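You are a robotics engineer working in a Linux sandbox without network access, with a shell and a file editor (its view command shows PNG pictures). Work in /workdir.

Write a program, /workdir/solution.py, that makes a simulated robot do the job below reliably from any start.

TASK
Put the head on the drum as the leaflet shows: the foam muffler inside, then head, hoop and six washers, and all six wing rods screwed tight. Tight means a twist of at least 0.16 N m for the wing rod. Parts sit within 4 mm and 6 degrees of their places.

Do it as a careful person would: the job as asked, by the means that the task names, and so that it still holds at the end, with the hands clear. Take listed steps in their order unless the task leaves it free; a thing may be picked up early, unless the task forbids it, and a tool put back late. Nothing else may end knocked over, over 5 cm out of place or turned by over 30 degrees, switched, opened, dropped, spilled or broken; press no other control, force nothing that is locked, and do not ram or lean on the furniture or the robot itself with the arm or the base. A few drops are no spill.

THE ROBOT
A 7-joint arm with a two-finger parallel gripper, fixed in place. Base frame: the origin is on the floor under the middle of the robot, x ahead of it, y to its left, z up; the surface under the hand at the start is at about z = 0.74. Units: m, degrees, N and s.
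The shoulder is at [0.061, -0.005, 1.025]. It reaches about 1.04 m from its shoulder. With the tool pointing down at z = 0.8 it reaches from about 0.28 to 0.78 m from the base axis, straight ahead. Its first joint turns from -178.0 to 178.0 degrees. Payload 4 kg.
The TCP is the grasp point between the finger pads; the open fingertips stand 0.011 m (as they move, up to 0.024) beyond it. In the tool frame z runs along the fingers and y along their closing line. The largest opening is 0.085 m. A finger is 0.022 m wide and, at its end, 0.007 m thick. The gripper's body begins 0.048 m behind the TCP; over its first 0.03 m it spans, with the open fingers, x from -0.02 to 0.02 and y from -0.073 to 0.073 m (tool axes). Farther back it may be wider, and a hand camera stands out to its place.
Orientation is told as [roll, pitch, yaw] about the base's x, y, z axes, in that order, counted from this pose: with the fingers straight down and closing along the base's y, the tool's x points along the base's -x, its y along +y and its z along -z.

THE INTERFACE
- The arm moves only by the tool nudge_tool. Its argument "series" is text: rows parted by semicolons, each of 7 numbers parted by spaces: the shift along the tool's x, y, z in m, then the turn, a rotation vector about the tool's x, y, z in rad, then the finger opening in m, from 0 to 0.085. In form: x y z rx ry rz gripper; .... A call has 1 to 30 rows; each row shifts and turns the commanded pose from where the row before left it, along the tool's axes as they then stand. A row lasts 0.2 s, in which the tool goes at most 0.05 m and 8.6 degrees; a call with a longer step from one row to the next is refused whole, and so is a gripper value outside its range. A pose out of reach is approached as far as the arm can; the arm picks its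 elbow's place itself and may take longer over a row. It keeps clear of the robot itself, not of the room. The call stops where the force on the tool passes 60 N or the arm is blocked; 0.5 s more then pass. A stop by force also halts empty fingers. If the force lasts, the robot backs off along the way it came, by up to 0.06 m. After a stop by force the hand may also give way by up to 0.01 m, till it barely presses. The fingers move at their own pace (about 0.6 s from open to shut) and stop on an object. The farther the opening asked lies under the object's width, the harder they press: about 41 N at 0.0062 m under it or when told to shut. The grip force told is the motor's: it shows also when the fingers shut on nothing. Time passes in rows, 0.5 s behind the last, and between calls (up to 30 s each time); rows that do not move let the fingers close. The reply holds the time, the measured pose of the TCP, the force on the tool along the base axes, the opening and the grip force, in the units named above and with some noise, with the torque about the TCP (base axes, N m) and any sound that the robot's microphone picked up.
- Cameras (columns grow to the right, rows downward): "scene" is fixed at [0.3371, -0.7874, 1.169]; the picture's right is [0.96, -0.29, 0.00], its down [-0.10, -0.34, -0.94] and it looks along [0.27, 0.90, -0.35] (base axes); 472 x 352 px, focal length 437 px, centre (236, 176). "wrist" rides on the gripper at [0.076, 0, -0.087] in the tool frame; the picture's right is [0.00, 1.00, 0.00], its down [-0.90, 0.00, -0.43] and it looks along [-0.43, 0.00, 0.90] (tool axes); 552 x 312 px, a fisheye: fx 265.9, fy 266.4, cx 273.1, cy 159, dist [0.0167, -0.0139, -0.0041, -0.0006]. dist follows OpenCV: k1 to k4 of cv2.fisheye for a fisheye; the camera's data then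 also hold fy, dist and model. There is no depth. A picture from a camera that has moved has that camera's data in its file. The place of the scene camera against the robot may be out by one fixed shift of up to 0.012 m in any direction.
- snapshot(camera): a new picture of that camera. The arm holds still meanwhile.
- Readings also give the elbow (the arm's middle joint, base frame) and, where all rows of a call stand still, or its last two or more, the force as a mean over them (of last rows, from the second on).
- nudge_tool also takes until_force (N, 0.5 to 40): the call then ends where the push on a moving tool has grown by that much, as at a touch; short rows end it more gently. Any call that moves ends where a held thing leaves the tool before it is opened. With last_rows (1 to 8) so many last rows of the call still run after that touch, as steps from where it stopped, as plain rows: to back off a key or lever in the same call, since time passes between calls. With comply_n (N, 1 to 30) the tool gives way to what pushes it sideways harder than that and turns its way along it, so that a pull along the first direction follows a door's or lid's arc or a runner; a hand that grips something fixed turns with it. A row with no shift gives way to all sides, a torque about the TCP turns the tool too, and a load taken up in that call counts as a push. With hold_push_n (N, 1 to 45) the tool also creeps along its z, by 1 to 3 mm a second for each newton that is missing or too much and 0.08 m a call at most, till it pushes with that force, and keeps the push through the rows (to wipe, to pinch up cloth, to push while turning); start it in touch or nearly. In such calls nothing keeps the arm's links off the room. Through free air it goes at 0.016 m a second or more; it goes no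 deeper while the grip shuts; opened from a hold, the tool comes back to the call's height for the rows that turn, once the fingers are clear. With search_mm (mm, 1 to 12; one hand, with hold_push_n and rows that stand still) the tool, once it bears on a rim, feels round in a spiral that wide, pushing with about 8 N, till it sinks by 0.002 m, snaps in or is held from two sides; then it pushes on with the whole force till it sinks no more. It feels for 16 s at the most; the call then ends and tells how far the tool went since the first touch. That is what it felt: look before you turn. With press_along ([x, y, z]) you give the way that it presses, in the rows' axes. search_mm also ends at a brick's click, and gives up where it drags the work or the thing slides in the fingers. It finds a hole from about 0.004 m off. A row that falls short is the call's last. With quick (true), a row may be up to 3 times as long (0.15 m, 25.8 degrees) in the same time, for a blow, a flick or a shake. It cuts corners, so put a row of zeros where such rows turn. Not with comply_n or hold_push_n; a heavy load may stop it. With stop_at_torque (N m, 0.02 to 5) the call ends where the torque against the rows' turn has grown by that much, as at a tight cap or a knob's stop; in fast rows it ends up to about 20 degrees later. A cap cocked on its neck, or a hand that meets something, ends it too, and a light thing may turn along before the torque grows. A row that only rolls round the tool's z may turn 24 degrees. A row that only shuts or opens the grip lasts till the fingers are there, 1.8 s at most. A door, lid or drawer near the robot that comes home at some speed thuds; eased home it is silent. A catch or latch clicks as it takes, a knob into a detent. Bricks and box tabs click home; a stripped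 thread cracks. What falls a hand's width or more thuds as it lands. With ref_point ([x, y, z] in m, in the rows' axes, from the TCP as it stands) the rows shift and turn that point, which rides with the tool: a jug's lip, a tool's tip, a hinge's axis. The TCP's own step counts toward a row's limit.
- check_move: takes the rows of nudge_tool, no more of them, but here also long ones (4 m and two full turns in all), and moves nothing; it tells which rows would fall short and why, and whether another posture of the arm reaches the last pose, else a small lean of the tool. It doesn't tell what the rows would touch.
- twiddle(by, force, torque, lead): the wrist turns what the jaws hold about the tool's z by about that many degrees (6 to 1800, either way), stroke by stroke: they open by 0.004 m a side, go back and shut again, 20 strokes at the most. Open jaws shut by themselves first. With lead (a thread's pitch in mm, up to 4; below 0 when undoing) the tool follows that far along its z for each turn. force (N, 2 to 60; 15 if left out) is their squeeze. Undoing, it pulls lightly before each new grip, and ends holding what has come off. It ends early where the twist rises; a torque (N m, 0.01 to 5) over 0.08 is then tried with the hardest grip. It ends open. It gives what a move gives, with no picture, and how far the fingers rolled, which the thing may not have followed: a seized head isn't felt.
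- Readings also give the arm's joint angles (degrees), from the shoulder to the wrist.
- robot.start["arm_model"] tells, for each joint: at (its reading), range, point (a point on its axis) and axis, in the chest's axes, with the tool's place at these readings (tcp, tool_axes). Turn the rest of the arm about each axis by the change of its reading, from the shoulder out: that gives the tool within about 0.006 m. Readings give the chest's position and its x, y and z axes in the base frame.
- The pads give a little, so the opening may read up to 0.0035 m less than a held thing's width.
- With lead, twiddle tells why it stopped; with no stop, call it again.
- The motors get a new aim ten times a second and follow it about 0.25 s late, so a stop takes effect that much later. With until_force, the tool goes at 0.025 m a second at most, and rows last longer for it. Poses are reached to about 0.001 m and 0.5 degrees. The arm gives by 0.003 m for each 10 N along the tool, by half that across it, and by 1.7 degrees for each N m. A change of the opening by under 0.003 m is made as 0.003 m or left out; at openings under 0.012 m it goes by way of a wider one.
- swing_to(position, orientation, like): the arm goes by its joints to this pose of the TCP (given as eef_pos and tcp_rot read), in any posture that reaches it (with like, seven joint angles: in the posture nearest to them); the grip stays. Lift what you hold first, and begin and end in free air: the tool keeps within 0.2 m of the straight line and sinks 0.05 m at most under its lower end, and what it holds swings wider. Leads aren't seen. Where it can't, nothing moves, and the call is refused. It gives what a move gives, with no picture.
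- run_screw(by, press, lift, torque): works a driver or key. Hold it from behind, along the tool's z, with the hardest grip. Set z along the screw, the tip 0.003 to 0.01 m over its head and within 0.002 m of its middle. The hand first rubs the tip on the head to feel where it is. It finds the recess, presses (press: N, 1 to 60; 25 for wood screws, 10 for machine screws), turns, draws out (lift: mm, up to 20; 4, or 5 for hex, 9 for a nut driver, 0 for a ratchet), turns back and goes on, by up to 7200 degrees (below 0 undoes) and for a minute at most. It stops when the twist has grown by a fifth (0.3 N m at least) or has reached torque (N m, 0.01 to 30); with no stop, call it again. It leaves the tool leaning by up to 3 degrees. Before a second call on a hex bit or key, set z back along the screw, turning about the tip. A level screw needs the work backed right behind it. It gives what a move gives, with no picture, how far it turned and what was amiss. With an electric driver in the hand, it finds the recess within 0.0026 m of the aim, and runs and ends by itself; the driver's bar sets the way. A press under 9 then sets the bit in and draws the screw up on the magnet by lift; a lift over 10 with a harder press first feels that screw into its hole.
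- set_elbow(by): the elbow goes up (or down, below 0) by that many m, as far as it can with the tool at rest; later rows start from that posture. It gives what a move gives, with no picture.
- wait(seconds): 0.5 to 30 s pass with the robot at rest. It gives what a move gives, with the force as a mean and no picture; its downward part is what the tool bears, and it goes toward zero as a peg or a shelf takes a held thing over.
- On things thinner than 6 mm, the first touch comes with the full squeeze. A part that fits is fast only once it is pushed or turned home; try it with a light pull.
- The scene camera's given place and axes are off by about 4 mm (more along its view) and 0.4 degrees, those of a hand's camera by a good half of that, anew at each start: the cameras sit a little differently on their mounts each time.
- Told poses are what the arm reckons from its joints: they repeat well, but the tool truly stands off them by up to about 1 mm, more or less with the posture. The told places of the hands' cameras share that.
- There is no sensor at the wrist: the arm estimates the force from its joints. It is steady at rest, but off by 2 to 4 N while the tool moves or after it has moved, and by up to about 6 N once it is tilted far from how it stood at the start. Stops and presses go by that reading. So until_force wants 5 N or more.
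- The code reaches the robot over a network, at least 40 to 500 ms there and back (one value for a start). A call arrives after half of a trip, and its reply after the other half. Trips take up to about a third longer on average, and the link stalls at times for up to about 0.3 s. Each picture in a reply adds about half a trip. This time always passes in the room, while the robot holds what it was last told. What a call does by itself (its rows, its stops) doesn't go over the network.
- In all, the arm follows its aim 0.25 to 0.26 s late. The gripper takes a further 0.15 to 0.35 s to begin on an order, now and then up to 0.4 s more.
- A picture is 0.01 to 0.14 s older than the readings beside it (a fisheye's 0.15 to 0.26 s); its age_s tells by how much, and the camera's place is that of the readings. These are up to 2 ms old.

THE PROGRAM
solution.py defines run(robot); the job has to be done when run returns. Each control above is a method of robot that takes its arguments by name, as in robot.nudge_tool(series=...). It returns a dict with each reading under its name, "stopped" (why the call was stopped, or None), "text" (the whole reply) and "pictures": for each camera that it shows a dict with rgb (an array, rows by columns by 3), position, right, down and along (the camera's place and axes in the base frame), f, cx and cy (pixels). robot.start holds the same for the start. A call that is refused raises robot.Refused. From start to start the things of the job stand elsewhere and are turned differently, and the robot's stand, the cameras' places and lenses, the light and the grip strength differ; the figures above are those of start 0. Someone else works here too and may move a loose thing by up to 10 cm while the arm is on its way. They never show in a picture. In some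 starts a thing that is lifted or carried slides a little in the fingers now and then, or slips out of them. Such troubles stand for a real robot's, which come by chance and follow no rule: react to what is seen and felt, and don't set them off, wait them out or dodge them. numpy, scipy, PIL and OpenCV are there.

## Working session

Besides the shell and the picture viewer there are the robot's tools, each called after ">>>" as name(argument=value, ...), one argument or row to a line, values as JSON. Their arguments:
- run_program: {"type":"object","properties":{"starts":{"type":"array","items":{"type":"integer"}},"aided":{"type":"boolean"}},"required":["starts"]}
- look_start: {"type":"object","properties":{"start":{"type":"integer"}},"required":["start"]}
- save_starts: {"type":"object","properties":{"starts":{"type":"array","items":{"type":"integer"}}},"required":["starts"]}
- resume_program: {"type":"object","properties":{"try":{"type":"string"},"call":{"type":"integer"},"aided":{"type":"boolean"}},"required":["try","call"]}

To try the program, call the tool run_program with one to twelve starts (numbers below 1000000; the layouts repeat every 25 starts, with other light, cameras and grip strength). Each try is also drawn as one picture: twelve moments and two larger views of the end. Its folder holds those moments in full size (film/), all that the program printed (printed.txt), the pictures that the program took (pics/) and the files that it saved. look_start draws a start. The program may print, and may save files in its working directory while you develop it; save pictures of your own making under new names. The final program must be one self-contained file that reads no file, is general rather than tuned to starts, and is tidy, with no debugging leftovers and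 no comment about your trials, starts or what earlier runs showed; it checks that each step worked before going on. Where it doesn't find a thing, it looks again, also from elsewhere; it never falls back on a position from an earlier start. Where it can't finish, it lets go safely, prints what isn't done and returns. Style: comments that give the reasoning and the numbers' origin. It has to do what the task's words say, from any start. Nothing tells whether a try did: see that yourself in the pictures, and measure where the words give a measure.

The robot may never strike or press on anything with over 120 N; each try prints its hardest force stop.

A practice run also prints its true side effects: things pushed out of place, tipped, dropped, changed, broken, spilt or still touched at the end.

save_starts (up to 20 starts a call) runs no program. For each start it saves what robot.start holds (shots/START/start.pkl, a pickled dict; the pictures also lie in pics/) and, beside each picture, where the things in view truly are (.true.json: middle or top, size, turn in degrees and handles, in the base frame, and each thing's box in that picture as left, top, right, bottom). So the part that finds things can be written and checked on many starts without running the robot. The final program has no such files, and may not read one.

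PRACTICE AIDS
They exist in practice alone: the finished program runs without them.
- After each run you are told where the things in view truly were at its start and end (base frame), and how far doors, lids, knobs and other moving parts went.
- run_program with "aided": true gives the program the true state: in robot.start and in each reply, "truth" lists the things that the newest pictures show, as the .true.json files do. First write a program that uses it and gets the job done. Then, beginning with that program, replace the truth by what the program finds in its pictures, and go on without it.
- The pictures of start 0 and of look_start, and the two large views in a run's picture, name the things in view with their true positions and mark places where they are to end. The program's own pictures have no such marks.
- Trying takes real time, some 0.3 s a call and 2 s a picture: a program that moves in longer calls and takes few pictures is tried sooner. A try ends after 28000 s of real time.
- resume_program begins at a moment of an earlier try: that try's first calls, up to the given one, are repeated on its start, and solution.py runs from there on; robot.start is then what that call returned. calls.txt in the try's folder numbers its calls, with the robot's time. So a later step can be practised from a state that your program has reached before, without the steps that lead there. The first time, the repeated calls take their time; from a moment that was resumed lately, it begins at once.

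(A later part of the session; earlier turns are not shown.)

```bash
cd /workdir; cat src/a_core.py src/b_solid.py src/c_arm.py
```

```text
from contextlib import contextmanager, suppress
from functools import cached_property, lru_cache, partial
from itertools import islice, product

import cv2
import numpy as np
from scipy import ndimage
from scipy.optimize import least_squares
from scipy.spatial import cKDTree
from scipy.spatial.transform import Rotation

UP = np.array([0.0, 0.0, 1.0])
DOWN = np.diag([-1.0, 1.0, -1.0])      # tool axes at roll = pitch = yaw = 0
TABLE = 0.74
CAMERA = np.array([0.076, 0.0, -0.087])     # the hand's camera in the tool frame


class Failed(Exception):
    """A step could not be done."""


class Mishap(Failed):
    """A try at a step went wrong in a way that a fresh look and a new try may mend."""


def unit(v):
    v = np.asarray(v, float)
    return v / np.linalg.norm(v)


def turn(axis, degrees):
    return Rotation.from_rotvec(unit(axis) * np.radians(degrees)).as_matrix()


def heading(degrees):
    return np.array([np.cos(np.radians(degrees)), np.sin(np.radians(degrees)), 0.0])


def bearing(v):
    return float(np.degrees(np.arctan2(v[1], v[0])))


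def wrap(degrees, period=360.0):
    return (degrees + period / 2) % period - period / 2


def angle(u, v):
    return float(np.degrees(np.arccos(np.clip(unit(u) @ unit(v), -1, 1))))


def turn_onto(u, v):
    """The least turn that takes one direction to the other."""
    return turn(np.cross(u, v) + 1e-9, angle(u, v))


def turn_between(A, B):
    return float(np.degrees(np.arccos(np.clip((np.trace(A.T @ B) - 1) / 2, -1, 1))))


def at(p, z):
    return np.array([p[0], p[1], z])


def tool(yaw, lean=0.0, roll=0.0):
    """Tool axes: the fingers lean from straight down toward the heading yaw, and the
    camera (at roll 0) is behind them, looking that way too."""
    return turn(UP, yaw) @ turn([0, 1, 0], -lean) @ DOWN @ turn(UP, roll)


def frame(z, y):
    """Axes with the given z, and a y as near as can be to the given one."""
    z = unit(z)
    x = unit(np.cross(y, z))
    return np.column_stack([x, np.cross(z, x), z])


def tip_reach(opening):
    """How far the fingertips stand beyond the TCP. They swing on parallel links, 57.5 mm long,
    which gives the stated 11 mm when open and 24 mm when shut."""
    return np.sqrt(0.0575 ** 2 - (opening / 2 - 0.0055) ** 2) - 0.033


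class Kinematics:
    """The arm's own model, used to choose postures that keep clear of the joint limits."""

    def __init__(self, start):
        model = start["arm_model"]
        chest = np.array(start["chest position"])
        self.zero = np.array(model["at"], float)
        self.limit = np.array(model["range"], float)
        self.points = np.array(model["point"]) + chest
        self.axes = np.array([unit(a) for a in model["axis"]])
        self.cross = np.array([np.cross(np.eye(3), a) for a in self.axes])
        self.tcp = np.array(model["tcp"]) + chest
        self.tool_axes = Rotation.from_matrix(np.array(model["tool_axes"]).T).as_matrix()

    def forward(self, q):
        """TCP, tool axes, and the place and axis of every joint."""
        R, t = np.eye(3), np.zeros(3)
        points, axes = np.empty((7, 3)), np.empty((7, 3))
        for i, a in enumerate(np.radians(q - self.zero)):
            points[i], axes[i] = R @ self.points[i] + t, R @ self.axes[i]
            K = self.cross[i]
            R = R @ (np.eye(3) + np.sin(a) * K + (1 - np.cos(a)) * K @ K)
            t = points[i] - R @ self.points[i]
        return R @ self.tcp + t, R @ self.tool_axes, points, axes

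    def solve(self, p, R, q, swivel=0.05):
        """Damped least squares from q; by default the elbow's swivel (joint 3) is nearly held."""
        q = np.array(q, float)
        weight = np.array([1, 1, swivel, 1, 1, 1, 1])
        for _ in range(40):
            here, axes_now, points, axes = self.forward(q)
            error = np.r_[p - here, 0.3 * Rotation.from_matrix(R @ axes_now.T).as_rotvec()]
            size = np.linalg.norm(error)
            if size < 3e-4:
                return q
            J = np.vstack([np.cross(axes, here - points).T, 0.3 * axes.T]) * weight
            step = weight * (J.T @ np.linalg.solve(J @ J.T + 2e-4 * np.eye(6), error))
            q += np.degrees(step * min(1.0, 0.5 / np.abs(step).max()))
        return None

    def margin(self, q):
        """Degrees left to the nearest joint limit; a nearly straight elbow counts as one."""
        return min(np.min(q - self.limit[:, 0]), np.min(self.limit[:, 1] - q), q[3] - 12)

    def awkward(self, q):
        """How much a posture is to be avoided: near a limit, with the elbow swung out or low, or the
        wrist turned over or nearly straight."""
        return (3 * max(25 - self.margin(q), 0) + 0.8 * abs(q[2]) + 2 * max(q[1] - 80, 0)
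                + 0.6 * max(abs(q[4]) - 90, 0) + 2 * max(20 - abs(q[5]), 0))

    def track(self, q, poses):
        """The posture that rows through these poses end in, for the arm follows them with the least
        motion of its joints; None if that runs into a limit."""
        least = min(2, self.margin(q) - 1)
        for p, R in poses:
            q = self.solve(p, R, q, swivel=1)
            if q is None or self.margin(q) < least:
                return None
        return q

    def with_elbow_up(self, q):
        """The posture that raising the elbow leads to, with the tool at rest."""
        p, R = self.forward(q)[:2]
        for swivel in np.arange(abs(q[2]) - 6, 14, -6):
            higher = self.solve(p, R, np.r_[q[:2], np.sign(q[2]) * swivel, q[3:]])
            if higher is None or self.margin(higher) < 3 or np.abs(higher - q).max() > 30:
                break
            q = higher
        return q

    def postures(self, p, R):
        """Elbow-up postures that reach the pose, with either bend of the wrist."""
        wrist = p - 0.31 * R[:, 2]
        found = []
        for swivel in (0, 25, -25, 55, -55):
            seed = [bearing(wrist - self.points[0]) + 0.5 * swivel, 40, swivel, 80, 0, 0, 0]
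            q = self.aim_wrist(wrist, R, np.array(seed, float))
            q = None if q is None else self.solve(p, R, q)
            if q is None:
                continue
            for flip in (0, 1):
                other = wrap(q + flip * np.array([0, 0, 0, 0, 180, -2 * q[5], 180]))
                other = self.solve(p, R, other)
                if other is not None and self.margin(wrap(other)) > 0:
                    found.append(wrap(other))
        return found

    def aim_wrist(self, wrist, R, q):
        """A first guess: joints 1, 2 and 4 bring the wrist there, 5 to 7 give the orientation."""
        for _ in range(15):
            _, _, points, axes = self.forward(q)
            error = wrist - points[5]
            if np.linalg.norm(error) < 0.004:
                break
            J = np.cross(axes[[0, 1, 3]], points[5] - points[[0, 1, 3]]).T
            step = J.T @ np.linalg.solve(J @ J.T + 1e-3 * np.eye(3), error)
            q[[0, 1, 3]] += np.degrees(step * min(1.0, 0.4 / np.abs(step).max()))
        else:
            if np.linalg.norm(error) > 0.02:
                return None
        _, straight, _, axes = self.forward(q)
        basis = frame(axes[4], axes[5])
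        a, b, c = Rotation.from_matrix(basis.T @ R @ straight.T @ basis).as_euler("ZYZ", degrees=True)
        q[4:] = a, b, c * np.sign(axes[4] @ axes[6])
        return q


# ---------------------------------------------------------------------------- solids

class Box:
    def __init__(self, centre, axes, half):
        self.centre, self.axes, self.half = np.array(centre), axes, np.array(half)
        self.reach = np.linalg.norm(half)

    def distance(self, points):
        d = np.abs((points - self.centre) @ self.axes) - self.half
        return np.linalg.norm(np.maximum(d, 0), axis=-1) + np.minimum(d.max(-1), 0)

    def entry(self, eye, rays):
        """How far along each ray from the eye the box begins; 9 where the ray misses it."""
        start, way = (eye - self.centre) @ self.axes, rays @ self.axes + 1e-12
        a, b = (-self.half - start) / way, (self.half - start) / way
        enter = np.minimum(a, b).max(-1)
        return np.where((enter < np.maximum(a, b).min(-1)) & (enter > 0), enter, 9.0)


class Cylinder:
    """From one end's middle to the other's; with a bore it is a tube."""

    def __init__(self, a, b, radius, bore=None):
        self.centre, self.axis = (a + b) / 2, unit(b - a)
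        self.half, self.radius, self.bore = np.linalg.norm(b - a) / 2, radius, bore
        self.reach = np.hypot(self.half, radius)

    def distance(self, points):
        v = points - self.centre
        h = v @ self.axis
        r = np.sqrt(np.maximum((v * v).sum(-1) - h * h, 0))
        across = r - self.radius if self.bore is None else np.maximum(r - self.radius, self.bore - r)
        along = np.abs(h) - self.half
        return np.hypot(np.maximum(across, 0), np.maximum(along, 0)) + np.minimum(np.maximum(across, along), 0)

    def entry(self, eye, rays):
        """How far along each ray from the eye the cylinder begins; 9 where the ray misses it."""
        axes = frame(self.axis, [0.6, 0.7, 0.1])
        start, way = (eye - self.centre) @ axes, rays @ axes + 1e-12
        flat = (way[..., :2] ** 2).sum(-1)
        nearest = -(way[..., :2] @ start[:2]) / flat
        chord = nearest ** 2 - (start[:2] @ start[:2] - self.radius ** 2) / flat
        a, b = (-self.half - start[2]) / way[..., 2], (self.half - start[2]) / way[..., 2]
        enter = np.maximum(nearest - np.sqrt(np.abs(chord)), np.minimum(a, b))
        leave = np.minimum(nearest + np.sqrt(np.abs(chord)), np.maximum(a, b))
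        return np.where((chord > 0) & (enter < leave) & (enter > 0), enter, 9.0)


class Heap:
    """A shapeless thing, as a cloud of balls."""

    def __init__(self, points, radius):
        self.tree, self.radius, self.centre = cKDTree(points), radius, points.mean(0)
        self.reach = np.linalg.norm(points - self.centre, axis=1).max() + radius

    def distance(self, points):
        return np.minimum(self.tree.query(points, distance_upper_bound=0.08)[0], 0.08) - self.radius


def post(p, low, high, radius, bore=None):
    return Cylinder(at(p, low), at(p, high), radius, bore)


@lru_cache(None)
def hand_shape(opening):
    """The hand as balls (x, y, z, radius) in the tool frame. The fingertips are bare points of
    their surface; the rest, measured off pictures of the hand, is a little too big."""
    tip, h = tip_reach(opening), opening / 2
    balls = []
    for back, thick in ((0, .007), (.004, .007), (.008, .007), (.013, .008), (.019, .009), (.026, .012),
                        (.0375, .020)):
        balls += [(x, side * y, tip - back, 0) for x in np.linspace(-.011, .011, 6)
                  for y in (h, h + thick) for side in (-1, 1)]
    for back, wide in ((.047, .031), (.059, .041), (.072, .052), (.087, .063), (.104, .063)):
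        outer = min(h + wide, .075)
        balls += [(x, y, tip - back, .009) for x in (-.012, .012)
                  for y in np.linspace(.009 - outer, outer - .009, 7) if back > .06 or abs(y) > h + .008]
    balls += [(0, 0, z, .05) for z in np.arange(-.115, -.33, -.03)]
    balls += [(.078, y, -.095, .022) for y in (-.008, .008)] + [(.055, 0, -.115, .022)]
    balls += [(.055, y, -.175, .032) for y in (-.02, .02)]
    return np.array(balls)


TIP_CORNERS = [0, 1, 2, 3, 20, 21, 22, 23]      # among the hand's balls


def gaps(points, radii, solids):
    """The least gap between a group of balls (the last axis but one) and the table or the solids."""
    gap = (points[..., 2] - radii).min(-1) - TABLE
    low, high = points.reshape(-1, 3).min(0), points.reshape(-1, 3).max(0)
    for solid in solids:
        if np.linalg.norm(solid.centre - np.clip(solid.centre, low, high)) < solid.reach + 0.08:
            gap = np.minimum(gap, (solid.distance(points) - radii).min(-1))
    return gap


def clearance(p, R, balls, solids):
    """The gap that balls riding with a tool at this pose, or at each of many poses, keep to the solids."""
    return gaps(p[..., None, :] + balls[:, :3] @ np.swapaxes(R, -1, -2), balls[:, 3], solids)


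# ---------------------------------------------------------------------------- the arm

class Arm:
    """Moves the tool to poses given in the base frame."""

    def __init__(self, robot):
        self.robot = robot
        self.kin = Kinematics(robot.start)
        self.read(robot.start)
        self.grip = min(self.opening, 0.085)
        self.load = np.zeros((0, 4))        # what the hand holds, as balls in the tool frame
        self.rebase()

    def read(self, reply):
        self.reply = reply
        self.p = np.array(reply["eef_pos"], float)
        self.R = Rotation.from_euler("xyz", reply["tcp_rot"], degrees=True).as_matrix() @ DOWN
        self.q = np.array(reply["joint angles"], float)
        self.force = np.array(reply["wrist_force"], float)
        self.opening = reply["opening"]
        self.stopped = reply["stopped"]
        return reply

    def rebase(self):
        """Rows count from the commanded pose, which is not told: take the measured one for it."""
        self.aim_p, self.aim_R, self.samples = self.p, self.R, 1

    def refine(self, at_most=4):
        """In free air the arm comes to rest within about 0.7 mm of its commanded pose, now on this
        side and now on that, so a running mean of the readings finds that pose."""
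        self.samples = min(self.samples + 1, at_most)
        spin = Rotation.from_matrix(self.aim_R.T @ self.R).as_rotvec()
        self.aim_p = self.aim_p + (self.p - self.aim_p) / self.samples
        self.aim_R = self.aim_R @ Rotation.from_rotvec(spin / self.samples).as_matrix()

    def send(self, rows, **options):
        for i in range(0, len(rows), 30):
            series = "; ".join(" ".join("%.6f" % x for x in row) for row in rows[i:i + 30])
            self.read(self.robot.nudge_tool(series=series, **options))
            if self.stopped:
                break

    def rows(self, poses, step=0.045, twist=8.0):
        """Straight legs through the poses, cut into rows of at most this step (m) and twist (degrees)."""
        rows, p0, R0 = [], self.aim_p, self.aim_R
        for p, R in poses:
            shift, spin = p - p0, Rotation.from_matrix(R0.T @ R).as_rotvec()
            n = int(np.ceil(max(np.linalg.norm(shift) / step, np.degrees(np.linalg.norm(spin)) / twist, 1)))
            for i in range(n):
                axes = R0 @ Rotation.from_rotvec(spin * i / n).as_matrix()
                rows.append([*(axes.T @ shift / n), *(spin / n), self.grip])
            p0, R0 = p, R
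        return rows

    def follow(self, poses, step=0.045, twist=8.0, **options):
        """Goes through the poses; True if nothing stopped it."""
        self.send(self.rows(poses, step, twist), **options)
        self.aim_p, self.aim_R = poses[-1]
        if self.stopped or "hold_push_n" in options:
            self.rebase()
        return not self.stopped

    def move(self, p, R=None, **options):
        return self.follow([(np.array(p, float), self.aim_R if R is None else R)], **options)

    def shift(self, by, **options):
        return self.move(self.aim_p + by, **options)

    def roll(self, degrees, advance=0.0, twist=23.0, **options):
        """Turns about the tool's z by rows of at most this twist, and goes so far along it."""
        n = int(abs(degrees) / twist) + 1
        self.send([[0, 0, advance / n, 0, 0, np.radians(degrees) / n, self.grip]] * n, **options)
        self.aim_p, self.aim_R = self.aim_p + advance * self.aim_R[:, 2], self.aim_R @ turn(UP, degrees)
        if self.stopped:
            self.rebase()

    def rest(self, seconds=0.5):
        self.read(self.robot.wait(seconds=seconds))

    def set_grip(self, opening):
        self.grip = float(np.clip(opening, 0, 0.085))
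        self.send([[0, 0, 0, 0, 0, 0, self.grip]])
        return self.opening

    def arrived(self):
        return np.linalg.norm(self.p - self.aim_p) < 0.004 and turn_between(self.R, self.aim_R) < 2.5

    def strain(self, q, start=None):
        """What it costs to go to a posture, from the present one or another: a change of the wrist's bend
        costs extra, for it takes a swing."""
        start = self.q if start is None else start
        return 0.2 * np.abs(q - start).max() + 20 * (q[5] * start[5] < 0) + self.kin.awkward(q)

    def postures(self, p, R):
        """The postures that have a pose in comfortable reach, best first."""
        return sorted([q for q in self.kin.postures(p, R) if self.kin.margin(q) > 6], key=self.strain)

    def reaches(self, p, R):
        return bool(self.postures(p, R))

    def raised(self, p, R, q, height):
        """The pose lifted to that height, and drawn in toward the shoulder or pushed out from it if reach
        calls for that, with its posture."""
        inward = unit(at(self.kin.points[1] - p, 0))
        for draw in sorted(np.arange(-0.1, 0.2, 0.02), key=abs):
            there = at(p, max(height, p[2])) + inward * draw
            posture = self.kin.solve(there, R, q)
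            if posture is not None and self.kin.margin(posture) > min(3, self.kin.margin(q) - 1):
                return there, posture
        return p, q

    def sweep(self, first, last, level=False):
        """The poses that the tool takes when all joints go evenly from one posture to another. With `level`
        it only turns that way, and its TCP keeps to an even arc about the base."""
        (r0, a0, z0), (r1, a1, z1) = [(np.hypot(*p[:2]), bearing(p), p[2])
                                      for p in (self.kin.forward(q)[0] for q in (first, last))]

        def pose(t):
            p, R = self.kin.forward(first + (last - first) * t)[:2]
            return (r0 + (r1 - r0) * t) * heading(a0 + (a1 - a0) * t) + UP * (z0 + (z1 - z0) * t) if level else p, R

        poses = [pose(t) for t in np.linspace(0, 1, 41)]
        step, twist = (0.03, 5.5) if len(self.load) else (0.042, 7.6)
        pace = np.cumsum([0] + [max(np.linalg.norm(p - o) / step, turn_between(R, O) / twist)
                                for (o, O), (p, R) in zip(poses, poses[1:])])
        return [pose(t) for t in np.interp(np.linspace(0, pace[-1], int(pace[-1]) + 2), pace, np.linspace(0, 1, 41))]

    def route(self, p, R, goal, solids, lowest, level=False, detour=False):
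        """Up, and across to over a posture at the first height that is clear of the solids: the poses on the
        way and the last one's posture; None if no height is clear. On the detour, the wrist changes its bend in
        the plane of the arm, which is the only way that rows surely take it through being straight."""
        balls = np.vstack([hand_shape(round(max(self.grip, self.opening), 3)), self.load])
        lowest = max(lowest, p[2], self.aim_p[2])
        for height in [lowest] + [h for h in (0.87, 0.90, 0.93, 0.97, 1.01, 1.06, 1.12) if h > lowest + 0.01]:
            up, first = self.raised(self.aim_p, self.aim_R, self.q, height)
            over, last = self.raised(p, R, goal, height)
            stops = [first] + [q * [1, 1, 0, 1, 0, 1, 1] for q in (first, last) if detour] + [last]
            across = [pose for leg in zip(stops, stops[1:]) for pose in self.sweep(*leg, level)[1:]]
            if clearance(*map(np.array, zip(*across)), balls, solids).min() > 0.015:
                return [(up, self.aim_R)] + across[:-1] + [(over, R)], last
        return None

    def comes_well(self, q, p, R, goal, leeway):
        """Whether rows go on from a posture to the pose, and end not much more awkwardly than the goal."""
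        end = None if q is None else self.kin.track(q, [(p, R)])
        return end is not None and self.kin.awkward(end) < self.kin.awkward(goal) + leeway

    def by_rows(self, p, R, goals, solids, leeway, detour=False):
        """Goes to over a pose by rows, if they lead to a good posture. Turns of the tool make the elbow
        swing out, so it is raised again. True if all that came out as foreseen."""
        for goal, level in product(goals, (True, False)):
            route = self.route(p, R, goal, solids, TABLE, level, detour)
            end = route and self.kin.track(self.q, route[0])
            if end is not None and self.comes_well(self.kin.with_elbow_up(end), p, R, goal, leeway):
                self.follow(route[0])
                self.report_trouble()
                MARK(self)
                if abs(self.q[2]) > 25:
                    self.read(self.robot.set_elbow(by=0.3))
                ROWS(self, end, leeway, detour)
                return self.comes_well(self.q, p, R, goal, leeway + 30)
        return False

    def by_swing(self, p, R, goals, solids):
        """Goes to over a pose by the joints, in legs so short that the tool strays and sinks less than swing_to
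        allows, for then it takes the straight way. False if that is refused."""
        def direct(first, last):
            way = np.array([pose[0] for pose in self.sweep(first, last)])
            return min(way[0, 2], way[-1, 2]) - way[:, 2].min() < 0.03 and \
                np.linalg.norm(way - np.linspace(way[0], way[-1], len(way)), axis=1).max() < 0.12

        for goal in goals[:2]:
            route = self.route(p, R, goal, solids, 0.97)
            if route is None:
                continue
            MARK(self)
            self.move(*route[0][0])
            self.report_trouble()
            legs = next((n for n in range(1, 8) if all(map(direct, np.linspace(self.q, route[1], n + 1),
                                                           np.linspace(self.q, route[1], n + 1)[1:]))), 8)
            stops = np.linspace(self.q, route[1], legs + 1)[1:]
            with suppress(self.robot.Refused):
                for q, (there, axes) in zip(stops, [self.kin.forward(q)[:2] for q in stops[:-1]] + route[0][-1:]):
                    angles = Rotation.from_matrix(axes @ DOWN.T @ turn([0, 1, 0], 0.001)).as_euler("xyz", degrees=True)
                    self.read(self.robot.swing_to(position=there.tolist(), orientation=angles.tolist(), like=q.tolist()))
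                    self.aim_p, self.aim_R, self.samples = there, axes, 4
                    self.report_trouble()
                SWUNG(self, goal)
                return self.comes_well(self.q, p, R, goal, 100)
            LOG('   REFUSED', self.q.round(), goal.round())
        return False

    def travel(self, p, R, solids):
        """Goes to a pose over the solids: by rows, which keep lowest, else by a swing, else in a poorer posture."""
        p = np.array(p, float)
        goals = self.postures(p, R)[:4]
        if not goals:
            raise Mishap("a place is out of reach")
        if not (self.by_rows(p, R, goals, solids, 25) or self.by_swing(p, R, goals, solids)
                or self.by_rows(p, R, goals, solids, 70) or self.by_rows(p, R, goals, solids, 70, detour=True)
                or self.by_rows(p, R, goals, solids, 300)):
            NOWAY(self, p, R, solids)
            raise Mishap("there is no way to a place")
        self.refine()
        if np.linalg.norm(p - self.aim_p) > 1e-4:
            self.move(p, R)
            self.report_trouble()
            self.refine()
        if not self.arrived():
            self.rebase()
            raise Mishap("the arm fell short of a place")

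    def report_trouble(self):
        if self.stopped:
            self.rebase()
            raise Mishap("the move was stopped: " + self.stopped)
```

```bash
cd /workdir; cat src/g_rods.py src/i_plan.py src/e_board.py
```

```text
# ---------------------------------------------------------------------------- finding the wing rods

class Rod:
    """A wing rod. Its frame sits in the middle of the wing, with z toward the tip and x along the wing.
    The wing is 32 x 7 mm and reaches from z = -7 to 9 mm, then come a neck, a collar and the shank."""
    TOP, COLLAR, TIP = -0.007, 0.023, 0.058
    SHAPE = Shape([np.array([(sx * x, sy * 0.0035, z) for sx in (-1, 1) for sy in (-1, 1) for x, z in
                             ((0.0145, -0.007), (0.016, -0.005), (0.016, 0.0035), (0.0145, 0.0055), (0.005, 0.009))]),
                   barrel(0.0038, 0.009, 0.02, 12), barrel(0.0063, 0.02, COLLAR, 12),
                   np.vstack([barrel(0.00225, COLLAR, 0.054, 12), ring(0.001, TIP, n=6)])], "rod")
    STEM_SHAPE = Shape(SHAPE.parts[2:], "rod")
    # Balls that fill the wing and the stem.
    WING = np.array([(x, y, z, 0.0015) for x in np.linspace(-0.0135, 0.0135, 6) for y in (-0.002, 0.002)
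                     for z in (-0.005, -0.0005, 0.004)])
    STEM = np.array([(0, 0, z, 0.004 if z < 0.023 else 0.00225) for z in np.linspace(0.011, 0.056, 16)])
    BALLS = np.vstack([WING, STEM])

    def __init__(self, p, R, hole=None, merit=0.0, share=0.0):
        self.p, self.R, self.hole, self.merit, self.share = p, R, hole, merit, share
        self.axis, self.tip = R[:, 2], p + R[:, 2] * self.TIP
        self.score = merit + 400 * share        # a rod in plain view has about 650
        neck, collar = p + 0.007 * self.axis, p + self.COLLAR * self.axis
        self.solids = [Box(p, R, [0.016, 0.0035, 0.007]), Cylinder(neck, collar, 0.005),
                       Cylinder(collar, self.tip, 0.00225)]

    def parts(self):
        return [self.p + part @ self.R.T for part in self.SHAPE.parts]

    def polished(self, views, play):
        p, R, share = fit(views, self.SHAPE, self.p, self.R, play, spans=(3, 2, 2))
        return Rod(p, R, self.hole, self.merit, share)


def rod_merit(views, evidence, places, axes):
    """For rods at these poses: the area (mm2, as a mean over the pictures) of rod-like pixels that each
    would cover, less that of others."""
    points = places[:, None] + Rod.BALLS[:, :3] @ axes.transpose(0, 2, 1)
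    n, merit = len(Rod.WING), np.zeros(len(places))
    for view, image in zip(views, evidence):
        sight = np.abs(unit(places.mean(0) - view.origin) @ axes)
        pixels = view.project(points)
        values = view.sample(image, pixels) * view.shows(points, pixels)
        merit += values[:, :n].mean(1) * (sight @ [7 * 14, 32 * 14, 32 * 7])
        merit += values[:, n:] @ Rod.STEM[:, 3] * 6000 * np.sqrt(1.0001 - sight[:, 2] ** 2)
    return merit / len(views)


def loose_rod(views, evidence, spot, solids, seed):
    """The rod that best fits the pictures with its wing near the spot: random tries, narrowed down in
    rounds about the best few of them. Cutting into a solid or floating costs merit."""
    rng = np.random.default_rng(seed)
    axes = Rotation.random(1500, rng).as_matrix()
    axes = axes[(axes[:, 2, 2] < 0.5) & (spot[2] + Rod.TIP * axes[:, 2, 2] > TABLE - 0.008)]
    places = spot + rng.normal(0, 0.002 * (seed + 1), (len(axes), 3))
    for spread, kept in ((1, 24), (0.8, 16), (0.6, 10), (0.45, 6), (0.3, 4), (0.2, 3), (0.1, 2), (0, 1)):
        gap = clearance(places, axes, Rod.BALLS, solids)
        merit = rod_merit(views, evidence, places, axes) - 20000 * np.maximum(np.abs(gap) - 0.0015, 0)
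        best = np.resize(np.argsort(-merit)[:kept], 300)
        size = spread * (np.arange(300) >= kept)[:, None] * rng.uniform(0.3, 1.2, (300, 1))
        places = places[best] + size * rng.normal(0, 0.003, (300, 3))
        axes = axes[best] @ Rotation.from_rotvec(size * rng.normal(0, [0.12, 0.12, 0.5], (300, 3))).as_matrix()
    return Rod(places[0], axes[0], None, merit.max()).polished(views, [0.002] * 3 + [8] * 3)


def settled(rod, views, solids):
    """Pictures tell a rod's slope only to 3 degrees, which is 3 mm at its tip. But one that lies flat rests on its
    wing and its collar: then it slopes up by 6 degrees, and the wing's middle is 4.2 mm over the floor."""
    R = frame(heading(bearing(rod.axis)) + UP * np.tan(np.radians(6)), UP)
    for floor in (TABLE, Board.TOP, Board.RACK_TOP, FILM_TOP):
        p = at(rod.p, floor + 0.0042)
        if abs(rod.p[2] - p[2]) < 0.005 and angle(rod.axis, R[:, 2]) < 7 and abs(rod.R[2, 0]) < 0.2 \
                and abs(clearance(p, R, Rod.BALLS, solids)) < 0.001:
            flat = Rod(p, R, None, rod.merit).polished(views, [0.002, 0.002, 0, 0, 0, 5])
            return flat if flat.share > rod.share - 0.1 else rod
    return rod


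def rod_evidence(view):
    return (cv2.GaussianBlur(view.rod, (0, 0), 1.0) - 0.4) * view.free


def film_evidence(view, centre):
    """The like for the top of the drum, where a rod is darker than the film and lighter than its black dot."""
    pixels = np.dstack(np.meshgrid(np.arange(view.width), np.arange(view.height)))
    radius, log = np.linalg.norm(view.on_level(pixels, centre[2]) - centre, axis=-1), view.log[..., 1]
    film, dot = (radius > 0.035) & (radius < 0.097) & (view.free > 0), (radius < 0.029) & (view.free > 0)
    odd = np.where(dot, log - np.median(log[dot] if dot.any() else 0), cv2.dilate(log * film, np.ones((25, 25))) - log)
    return np.float32(np.clip((odd - 0.2) / 0.3, 0, 1) - 0.4) * (film | dot) * (view.red < 0.2)


def erase(view, image, parts):
    """Blanks what the picture shows of these convex parts."""
    mask = np.zeros(image.shape, np.uint8)
    for part in parts:
        cv2.fillConvexPoly(mask, cv2.convexHull(view.project(part).round().astype(np.int32)), 1)
    image[cv2.dilate(mask, np.ones((5, 5))) > 0] = 0


def seen_hole(view, hole):
    """Where an empty hole of the rack shows in the picture, if it does."""
    if angle(view.origin - hole, UP) < 35:
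        p, _, share = fit([view], HOLE, hole, np.eye(3), [0.006, 0.006, 0, 0, 0, 0], (7, 4, 2, 2))
        around = view.project(p + ring(0.0055))        # bare wood, or it is a rod's neck in its collar
        if share > 0.85 and view.sample(view.free, around).min() > 0.5 and view.sample(view.rod, around).mean() < 0.25:
            return p
    return None


def racked_rod(view, board, k):
    """The rod that a picture from above shows in this hole of the rack, if any."""
    hole, axes = board.rack_holes[k], np.array([frame(-UP, heading(yaw)) for yaw in range(0, 180, 5)])
    place = hole + UP * Rod.COLLAR
    merit = rod_merit([view], [rod_evidence(view)], np.tile(place, (len(axes), 1)), axes)
    rod = Rod(place, axes[merit.argmax()], k, merit.max()).polished([view], [0.002, 0.002, 0, 0, 0, 8])
    REJECT(rod, rod.merit > 25 and rod.share > 0.55)
    return rod if rod.merit > 25 and rod.share > 0.55 and seen_hole(view, hole) is None else None


def find_rods(views, evidence, board, corner, far_corner, floors, others, least):
    """All loose rods of at least that score whose wings are in this part of the board's frame, on the table or
    one of the floors, and not in one of the other things."""
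    def blobs(points):
        return votes(views, [cv2.GaussianBlur(image, (0, 0), 3.5) for image in evidence], points)

    rods = []
    points = board.grid(corner, far_corner, 0.004, np.arange(TABLE + 0.004, 0.86, 0.005))
    # A wing is at most half its length off what it rests on, or a neck's length over the rack.
    gap = gaps(points[:, None], 0, floors)
    points = points[(gap > 0.002) & ((gap < 0.018) | (board.rack.distance(points) < 0.03))]
    points = points[gaps(points[:, None], 0, others) > 0.002]
    for spot in peaks(points, blobs(points), 0.05, 0.012)[:40]:
        near = [k for k, view in enumerate(views) if view.shows(spot, view.project(spot))]
        near = sorted(near, key=lambda k: np.linalg.norm(views[k].origin - spot))[:4]
        if len(near) < 2 or blobs(spot[None])[0] < 0.04:        # it was part of a rod found before
            continue
        tries = []
        for seed in range(5):
            tries.append(loose_rod([views[k] for k in near], [evidence[k] for k in near], spot, floors + others, seed))
            rod = max(tries, key=lambda rod: rod.score)
            if rod.share > 0.65 or rod.merit < 25 * seed:       # plainly right, or nothing there
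                break
        REJECT(rod, rod.merit > 90 and rod.share > 0.3 and rod.score > least)
        if rod.merit > 90 and rod.share > 0.3 and rod.score > least:
            rods.append(settled(rod, [views[k] for k in near], floors))
            for view, image in zip(views, evidence):
                erase(view, image, rods[-1].parts())
    return rods


# ---------------------------------------------------------------------------- planning grasps

class Hold:
    """A way to take a thing: the tool's pose, the thing's width between the pads, the opening to come in
    with, the way out, the thing's pose and its bulk as balls, the opening to shut to, and how far the
    opening may then read off the width."""

    def __init__(self, p, R, width, opening, way, thing_p, thing_R, balls, squeeze=0.0, slack=0.004):
        self.p, self.R, self.width, self.opening, self.way = p, R, width, opening, way
        self.balls, self.squeeze, self.slack, self.crowded = balls, squeeze, slack, False
        self.inner_p, self.inner_R = R.T @ (thing_p - p), R.T @ thing_R

    def load(self):
        return np.column_stack([self.inner_p + self.balls[:, :3] @ self.inner_R.T, self.balls[:, 3]])

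    def tool_pose(self, p, R):
        """Where the tool has to be for the thing to have this pose."""
        axes = R @ self.inner_R.T
        return p - axes @ self.inner_p, axes

    def thing_pose(self, p, R):
        return p + R @ self.inner_p, R @ self.inner_R


def patch(half, low, high):
    return np.array([(u, s) for u in np.arange(0.0005 - half, half, 0.001) for s in np.arange(low, high, 0.001)])


class Face:
    """Where the pads can bear on a small thing: the width between them, the turns of the closing line about
    the thing's z, the face as points (a millimetre apart, across and along that z), how many of them make
    a sure hold, and points that the pads must stay off. `origin` and `axes` may replace the thing's frame."""

    def __init__(self, width, rolls, points, enough, off_limits=np.zeros((0, 2)), origin=(0, 0, 0), axes=np.eye(3)):
        self.width, self.rolls, self.points, self.enough = width, rolls, points, enough
        self.off_limits, self.origin, self.axes = off_limits, origin, axes

    def holds(self, thing):
        """Tool poses that put the pads on this face and point downward: the places, the axes, how sure each
        hold is (up to 1), and a number shared by those with the same axes."""
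        shifts = np.array([(x, z) for x in np.arange(-0.012, 0.0121, 0.002) for z in np.arange(-0.012, 0.0121, 0.001)])
        p, R, middle = thing.p + thing.R @ self.origin, thing.R @ self.axes, self.points.mean(0)
        found = []
        for roll, swing in product(self.rolls, range(-180, 180, 15)):
            axes = R @ turn(UP, roll - 90) @ turn([0, 1, 0], swing)
            if axes[2, 2] > -0.4 or abs(axes[2, 1]) > 0.45:
                continue
            c, s = heading(swing)[:2]

            def covered(plane):
                across, along = ((plane - middle) @ [[c, s], [-s, c]]).T
                return ((np.abs(across - shifts[:, :1]) < 0.011) & (along < shifts[:, 1:])).sum(1)

            sure = np.minimum(covered(self.points) / self.enough, 1) * (covered(self.off_limits) == 0)
            for (x, z), value in zip(shifts[sure > 0.65], sure[sure > 0.65]):
                tcp = p + R[:, 2] * middle[1] + axes @ [x, 0, z - tip_reach(self.width)]
                # Of equally sure holds, those in the middle of the pads forgive most.
                found.append((tcp, axes, value - 5 * abs(x) - 2 * abs(z - 0.006), roll * 1000 + swing))
        return [np.array(column) for column in zip(*found)]


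# A rod can be taken by its wing's ends or flats, by its shank or, as a last resort, from wing to tip.
ENDS = Face(0.032, [0, 180], patch(0.0035, -0.0045, 0.004), 50)
FLATS = Face(0.007, [90, 270], patch(0.015, -0.0065, 0.006), 150, patch(0.006, 0.012, 0.024))
SHANK = Face(0.0045, range(0, 360, 15), patch(0.005, 0.026, 0.054), 170, patch(0.008, 0.0, 0.025))
LENGTH = Face(0.065, [90, 270], patch(0.002, -0.0015, 0.002), 21, origin=(0, 0, 0.0255), axes=turn([1, 0, 0], 90))
# A washer can be taken by its round side, or from its top to its stem.
ROUND_SIDE = Face(0.016, range(0, 360, 15), patch(0.002, -0.004, 0.0045), 32)
HEIGHT = Face(0.012, [90, 270], patch(0.003, -0.003, 0.003), 36, origin=(0, 0, 0.0015), axes=turn([1, 0, 0], 90))


def small_holds(thing, faces, fixed, loose, arm, upright):
    """Holds on a rod or a washer that the hand can reach and leave, best first. `fixed` solids must not be
    touched, but the fingertips may go down to a floor; `loose` ones are avoided where that can be. With
    `upright`, holds count less the more the tool would have to lean to stand the thing up."""
    options = []
    for face in faces:
        columns = face.holds(thing)
        if not columns:
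            continue
        opening = max(face.width + 0.008, 0.015)
        hand = hand_shape(opening)
        fine = clearance(columns[0], columns[1], hand_shape(face.width)[TIP_CORNERS], fixed) > -0.0002
        places, axes, sure, group = [column[fine] for column in columns]
        if not len(places):
            continue
        room = clearance(places + UP * 0.003, axes, hand, fixed)
        elbow_room = clearance(places + UP * 0.003, axes, hand, loose)
        lean = np.degrees(np.arccos(np.minimum(-axes[:, 2, 2], 1)))
        merit = 3 * sure + 700 * np.minimum(room, 0.003) + 600 * np.clip(elbow_room, -0.003, 0.003) - (lean / 50) ** 2
        if upright:
            merit -= (np.degrees(np.arccos(np.clip(axes[:, :, 2] @ thing.axis, -1, 1))) / 55) ** 2
            merit += 0.7 * (axes[:, :, 0] @ thing.axis > -0.3)         # the camera sees the tip
        merit[room < 0.0012] = -np.inf
        for g in np.unique(group):
            i = np.flatnonzero(group == g)[np.argmax(merit[group == g])]
            if np.isfinite(merit[i]):
                options.append((merit[i], places[i], axes[i], face.width, opening, elbow_room[i]))
    lying = clearance(thing.p, thing.R, thing.BALLS, fixed)
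    for merit, p, R, width, opening, elbow_room in sorted(options, key=lambda option: -option[0]):
        if not arm.reaches(p, R):
            continue
        for way in [UP] if thing.hole is not None else [UP, -R[:, 2], unit(UP - 3 * at(R[:, 2], 0))]:
            path = np.array([way * d for d in (0.008, 0.016, 0.025, 0.035, 0.05)]
                            + [way * 0.05 + UP * h for h in (0.02, 0.05)])
            if clearance(p + path, R, hand_shape(opening), fixed).min() > 0.001 \
                    and clearance(p + path, R, hand_shape(opening), loose).min() > min(elbow_room, 0.001) - 0.001 \
                    and clearance(thing.p + path, thing.R, thing.BALLS, fixed).min() > min(lying, 0) - 0.001 \
                    and arm.reaches(p + path[-2], R):
                hold = Hold(p, R, width, opening, way, thing.p, thing.R, thing.BALLS)
                hold.crowded = elbow_room < 0
                yield hold
                break


def ranked(holds, fixed, arm, least_gap):
    """Of (cost, hold) pairs, the holds that the hand can come in to and lift from, best first."""
    options = []
    for cost, hold in holds:
        path = hold.p + np.outer([0, 0.012, 0.025, 0.05], hold.way)
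        gap = clearance(path, hold.R, hand_shape(hold.opening), fixed).min()
        postures = arm.postures(hold.p, hold.R) if gap > least_gap else []
        if postures and arm.reaches(path[-1], hold.R):
            options.append((cost + 4000 * max(0.008 - gap, 0) + arm.strain(postures[0]), len(options), hold))
    return [hold for *_, hold in sorted(options)]


def muffler_holds(p, R):
    """(Cost, hold) pairs for the muffler: across its round side or, where it lies, across its ends."""
    balls = np.array([(0, 0, z, 0.029) for z in (-0.015, 0.015)])
    slants = [(0, 0)] + list(product((15, 30, 45, 60, 70), (0, 180)))
    for yaw, (lean, roll) in product(bearing(R[:, 2]) + np.arange(0, 360, 15), slants):
        axes = tool(yaw, lean, roll)
        along = abs(axes[:, 1] @ R[:, 2])
        if (along < 0.1 or along > 0.99) and (lean < 50 or abs(R[2, 2]) < 0.5):
            # The pads bear over the middle of a lying muffler and on the upper half of a standing one.
            tcp = p - axes[:, 2] * 0.008 + R[:, 2] * R[2, 2] * 0.006
            width = 0.055 if along < 0.1 else 0.061
            yield 0.3 * lean, Hold(tcp, axes, width, width + 0.02, UP, p, R, balls, width - 0.017)


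def head_holds(p, R):
    """(Cost, hold) pairs for the head: one pad 10 mm under its ring and one on top. The hand's body keeps
    off the table only if the fingers point down a little; the head tips into line as they shut."""
    balls = balls_of(np.vstack([ring(0.1, -0.007), ring(0.05, -0.007, n=12)]), 0.008)
    for azimuth in range(0, 360, 4):
        for dip in (23, 30):
            under = p + R @ (-0.107 * heading(azimuth) - 0.013 * UP)
            across = R @ (np.sin(np.radians(dip)) * heading(azimuth) + np.cos(np.radians(dip)) * UP)
            for side in (1, -1):
                axes = R @ tool(azimuth, 90 - dip, 90 * side)
                tcp, up = under + across * 0.009 + axes[:, 2] * (0.01 - tip_reach(0.018)), axes[:, 1] * side
                yield 10 * (dip - 23), Hold(tcp, axes, 0.014, 0.036, -axes[:, 2], tcp + 0.0045 * up + 0.1195 * axes[:, 2],
                                            frame(up, np.cross(up, axes[:, 2])), balls, slack=0.01)


def hoop_holds(p, R, floor):
    """(Cost, hold) pairs for the hoop: from above, on its wall between two ears, best where that lies highest.
    16 mm under its top, the wall steps out by 4 mm into a skirt. The hoop's weight would pry a weak grip off
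    the bare wall, so the pads go down to the skirt if the floor inside the hoop lets them."""
    balls = balls_of(np.vstack([ring(0.105, -0.006), six()]), 0.01)
    for azimuth in range(30, 360, 60):
        room = (p + R @ (0.104 * heading(azimuth)))[2] + 0.0145 - floor
        depth, width = (min(room, 0.022), 0.007) if room > 0.0195 else (0.012, 0.003)
        wall = R @ ((0.103 + width / 2) * heading(azimuth) + UP * (0.016 - depth + tip_reach(width)))
        for side in (90, -90):
            yield -8000 * wall[2] - 4000 * depth, Hold(p + wall, R @ tool(azimuth + side), width, 0.026, R[:, 2], p, R, balls)


def best_placing(hold, poses, solids, arm, least_gap):
    """Of the thing's poses (cost, place, axes), the number of the one that the hand can best bring it down to
    and let go at; None if there is none."""
    options = []
    for k, (cost, p, R) in enumerate(poses):
        p, R = hold.tool_pose(p, R)
        gap = clearance(p + np.outer([0, 0.02], UP), R, hand_shape(hold.opening), solids).min()
        if gap > least_gap:
            # The last joint is near its limit when the camera is on the robot's side of the tool.
            inward = -unit(at(p, 0)) @ R[:, 0]
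            options.append((cost + 4000 * max(0.008 - gap, 0) + 10 * inward, k, p, R))
    found, start = [], (arm.postures(hold.p, hold.R) + [arm.q])[0]
    for cost, k, p, R in sorted(options, key=lambda option: option[0]):
        postures = arm.postures(p, R)
        if postures and arm.reaches(p + UP * 0.04, R):
            found.append((cost + min(arm.strain(q, start) for q in postures), k))
            if len(found) == 25:
                break
    return min(found)[1] if found else None


# ---------------------------------------------------------------------------- the work board

class Board:
    """The work board and its fixtures. Its frame has a pointing away from the robot and b to the
    left; all sizes were measured off calibrated pictures."""
    TOP, HALF = 0.754, np.array([0.165, 0.435])
    RACK_TOP, STRIP_TOP, ROW = 0.792, 0.770, -0.142

    def __init__(self, x, y, yaw):
        self.origin, self.yaw, self.axes = np.array([x, y, 0.0]), yaw, turn(UP, yaw)
        self.rack_holes = [self.place(self.ROW, 0.17 + 0.047 * k, self.RACK_TOP) for k in range(6)]
        self.washer_seats = [self.place(self.ROW, -0.18 - 0.045 * k, self.STRIP_TOP) for k in range(6)]
        self.rack = self.block(-0.157, -0.127, 0.15, 0.425, self.RACK_TOP)
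        self.solids = [self.block(-0.165, 0.165, -0.435, 0.435, self.TOP), self.rack,
                       self.block(-0.157, -0.127, -0.42, -0.165, self.STRIP_TOP),
                       post(self.place(0.022, 0.295), TABLE, 0.798, 0.06)]      # the head's pedestal
        self.leaflet = self.block(0.19, 0.40, -0.21, 0.21, 1.0)

    def place(self, a, b, z=0.0):
        return self.origin + self.axes @ [a, b, z]

    def moved(self, dx, dy, degrees):
        return Board(self.origin[0] + dx, self.origin[1] + dy, self.yaw + degrees)

    def local(self, points):
        return (points - self.origin) @ self.axes

    def grid(self, corner, far_corner, step, heights):
        a, b, z = np.meshgrid(*[np.arange(low, high, step) for low, high in zip(corner, far_corner)], heights)
        return np.column_stack([a.ravel(), b.ravel(), z.ravel()]) @ self.axes.T + self.origin

    def block(self, a0, a1, b0, b1, top):
        return Box(self.place((a0 + a1) / 2, (b0 + b1) / 2, (TABLE + top) / 2), self.axes,
                   [(a1 - a0) / 2, (b1 - b0) / 2, (top - TABLE) / 2])


def find_board(views):
    """Lays the board's outline over a bird's-eye map of wood against table. Gives the best board and
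    the share of its outline that the pictures bear out."""
    cell = 0.006
    x, y = np.meshgrid(np.arange(-0.5, 1.4, cell), np.arange(-1.3, 1.3, cell), indexing="ij")
    votes = np.zeros(x.shape, np.float32)
    for view in views:
        pixels = view.project(np.stack([x, y, np.full(x.shape, Board.TOP)], -1))
        votes += view.sample((1.0 * view.wood() - view.green()) * view.free, pixels)
    votes = np.clip(votes, -1, 1)
    u, v = np.meshgrid(*[np.arange(-85, 86) * cell] * 2, indexing="ij")
    best = (-np.inf, None)
    for yaw in np.arange(-90, 90, 2.0):
        c, s = heading(yaw)[:2]
        outside = np.maximum(np.abs(c * u + s * v) - Board.HALF[0], np.abs(c * v - s * u) - Board.HALF[1])
        stencil = np.float32(-np.clip(outside / cell, -1, 1) * (np.abs(outside) < 0.035))
        score = cv2.filter2D(votes, -1, stencil, borderType=cv2.BORDER_CONSTANT) / np.abs(stencil).sum()
        i = np.unravel_index(np.argmax(score), score.shape)
        if score[i] > best[0]:
            best = (score[i], (x[i], y[i], yaw))
    share, (x, y, yaw) = best
    return Board(x, y, yaw if heading(yaw)[:2] @ [x, y] > 0 else wrap(yaw + 180)), share
```

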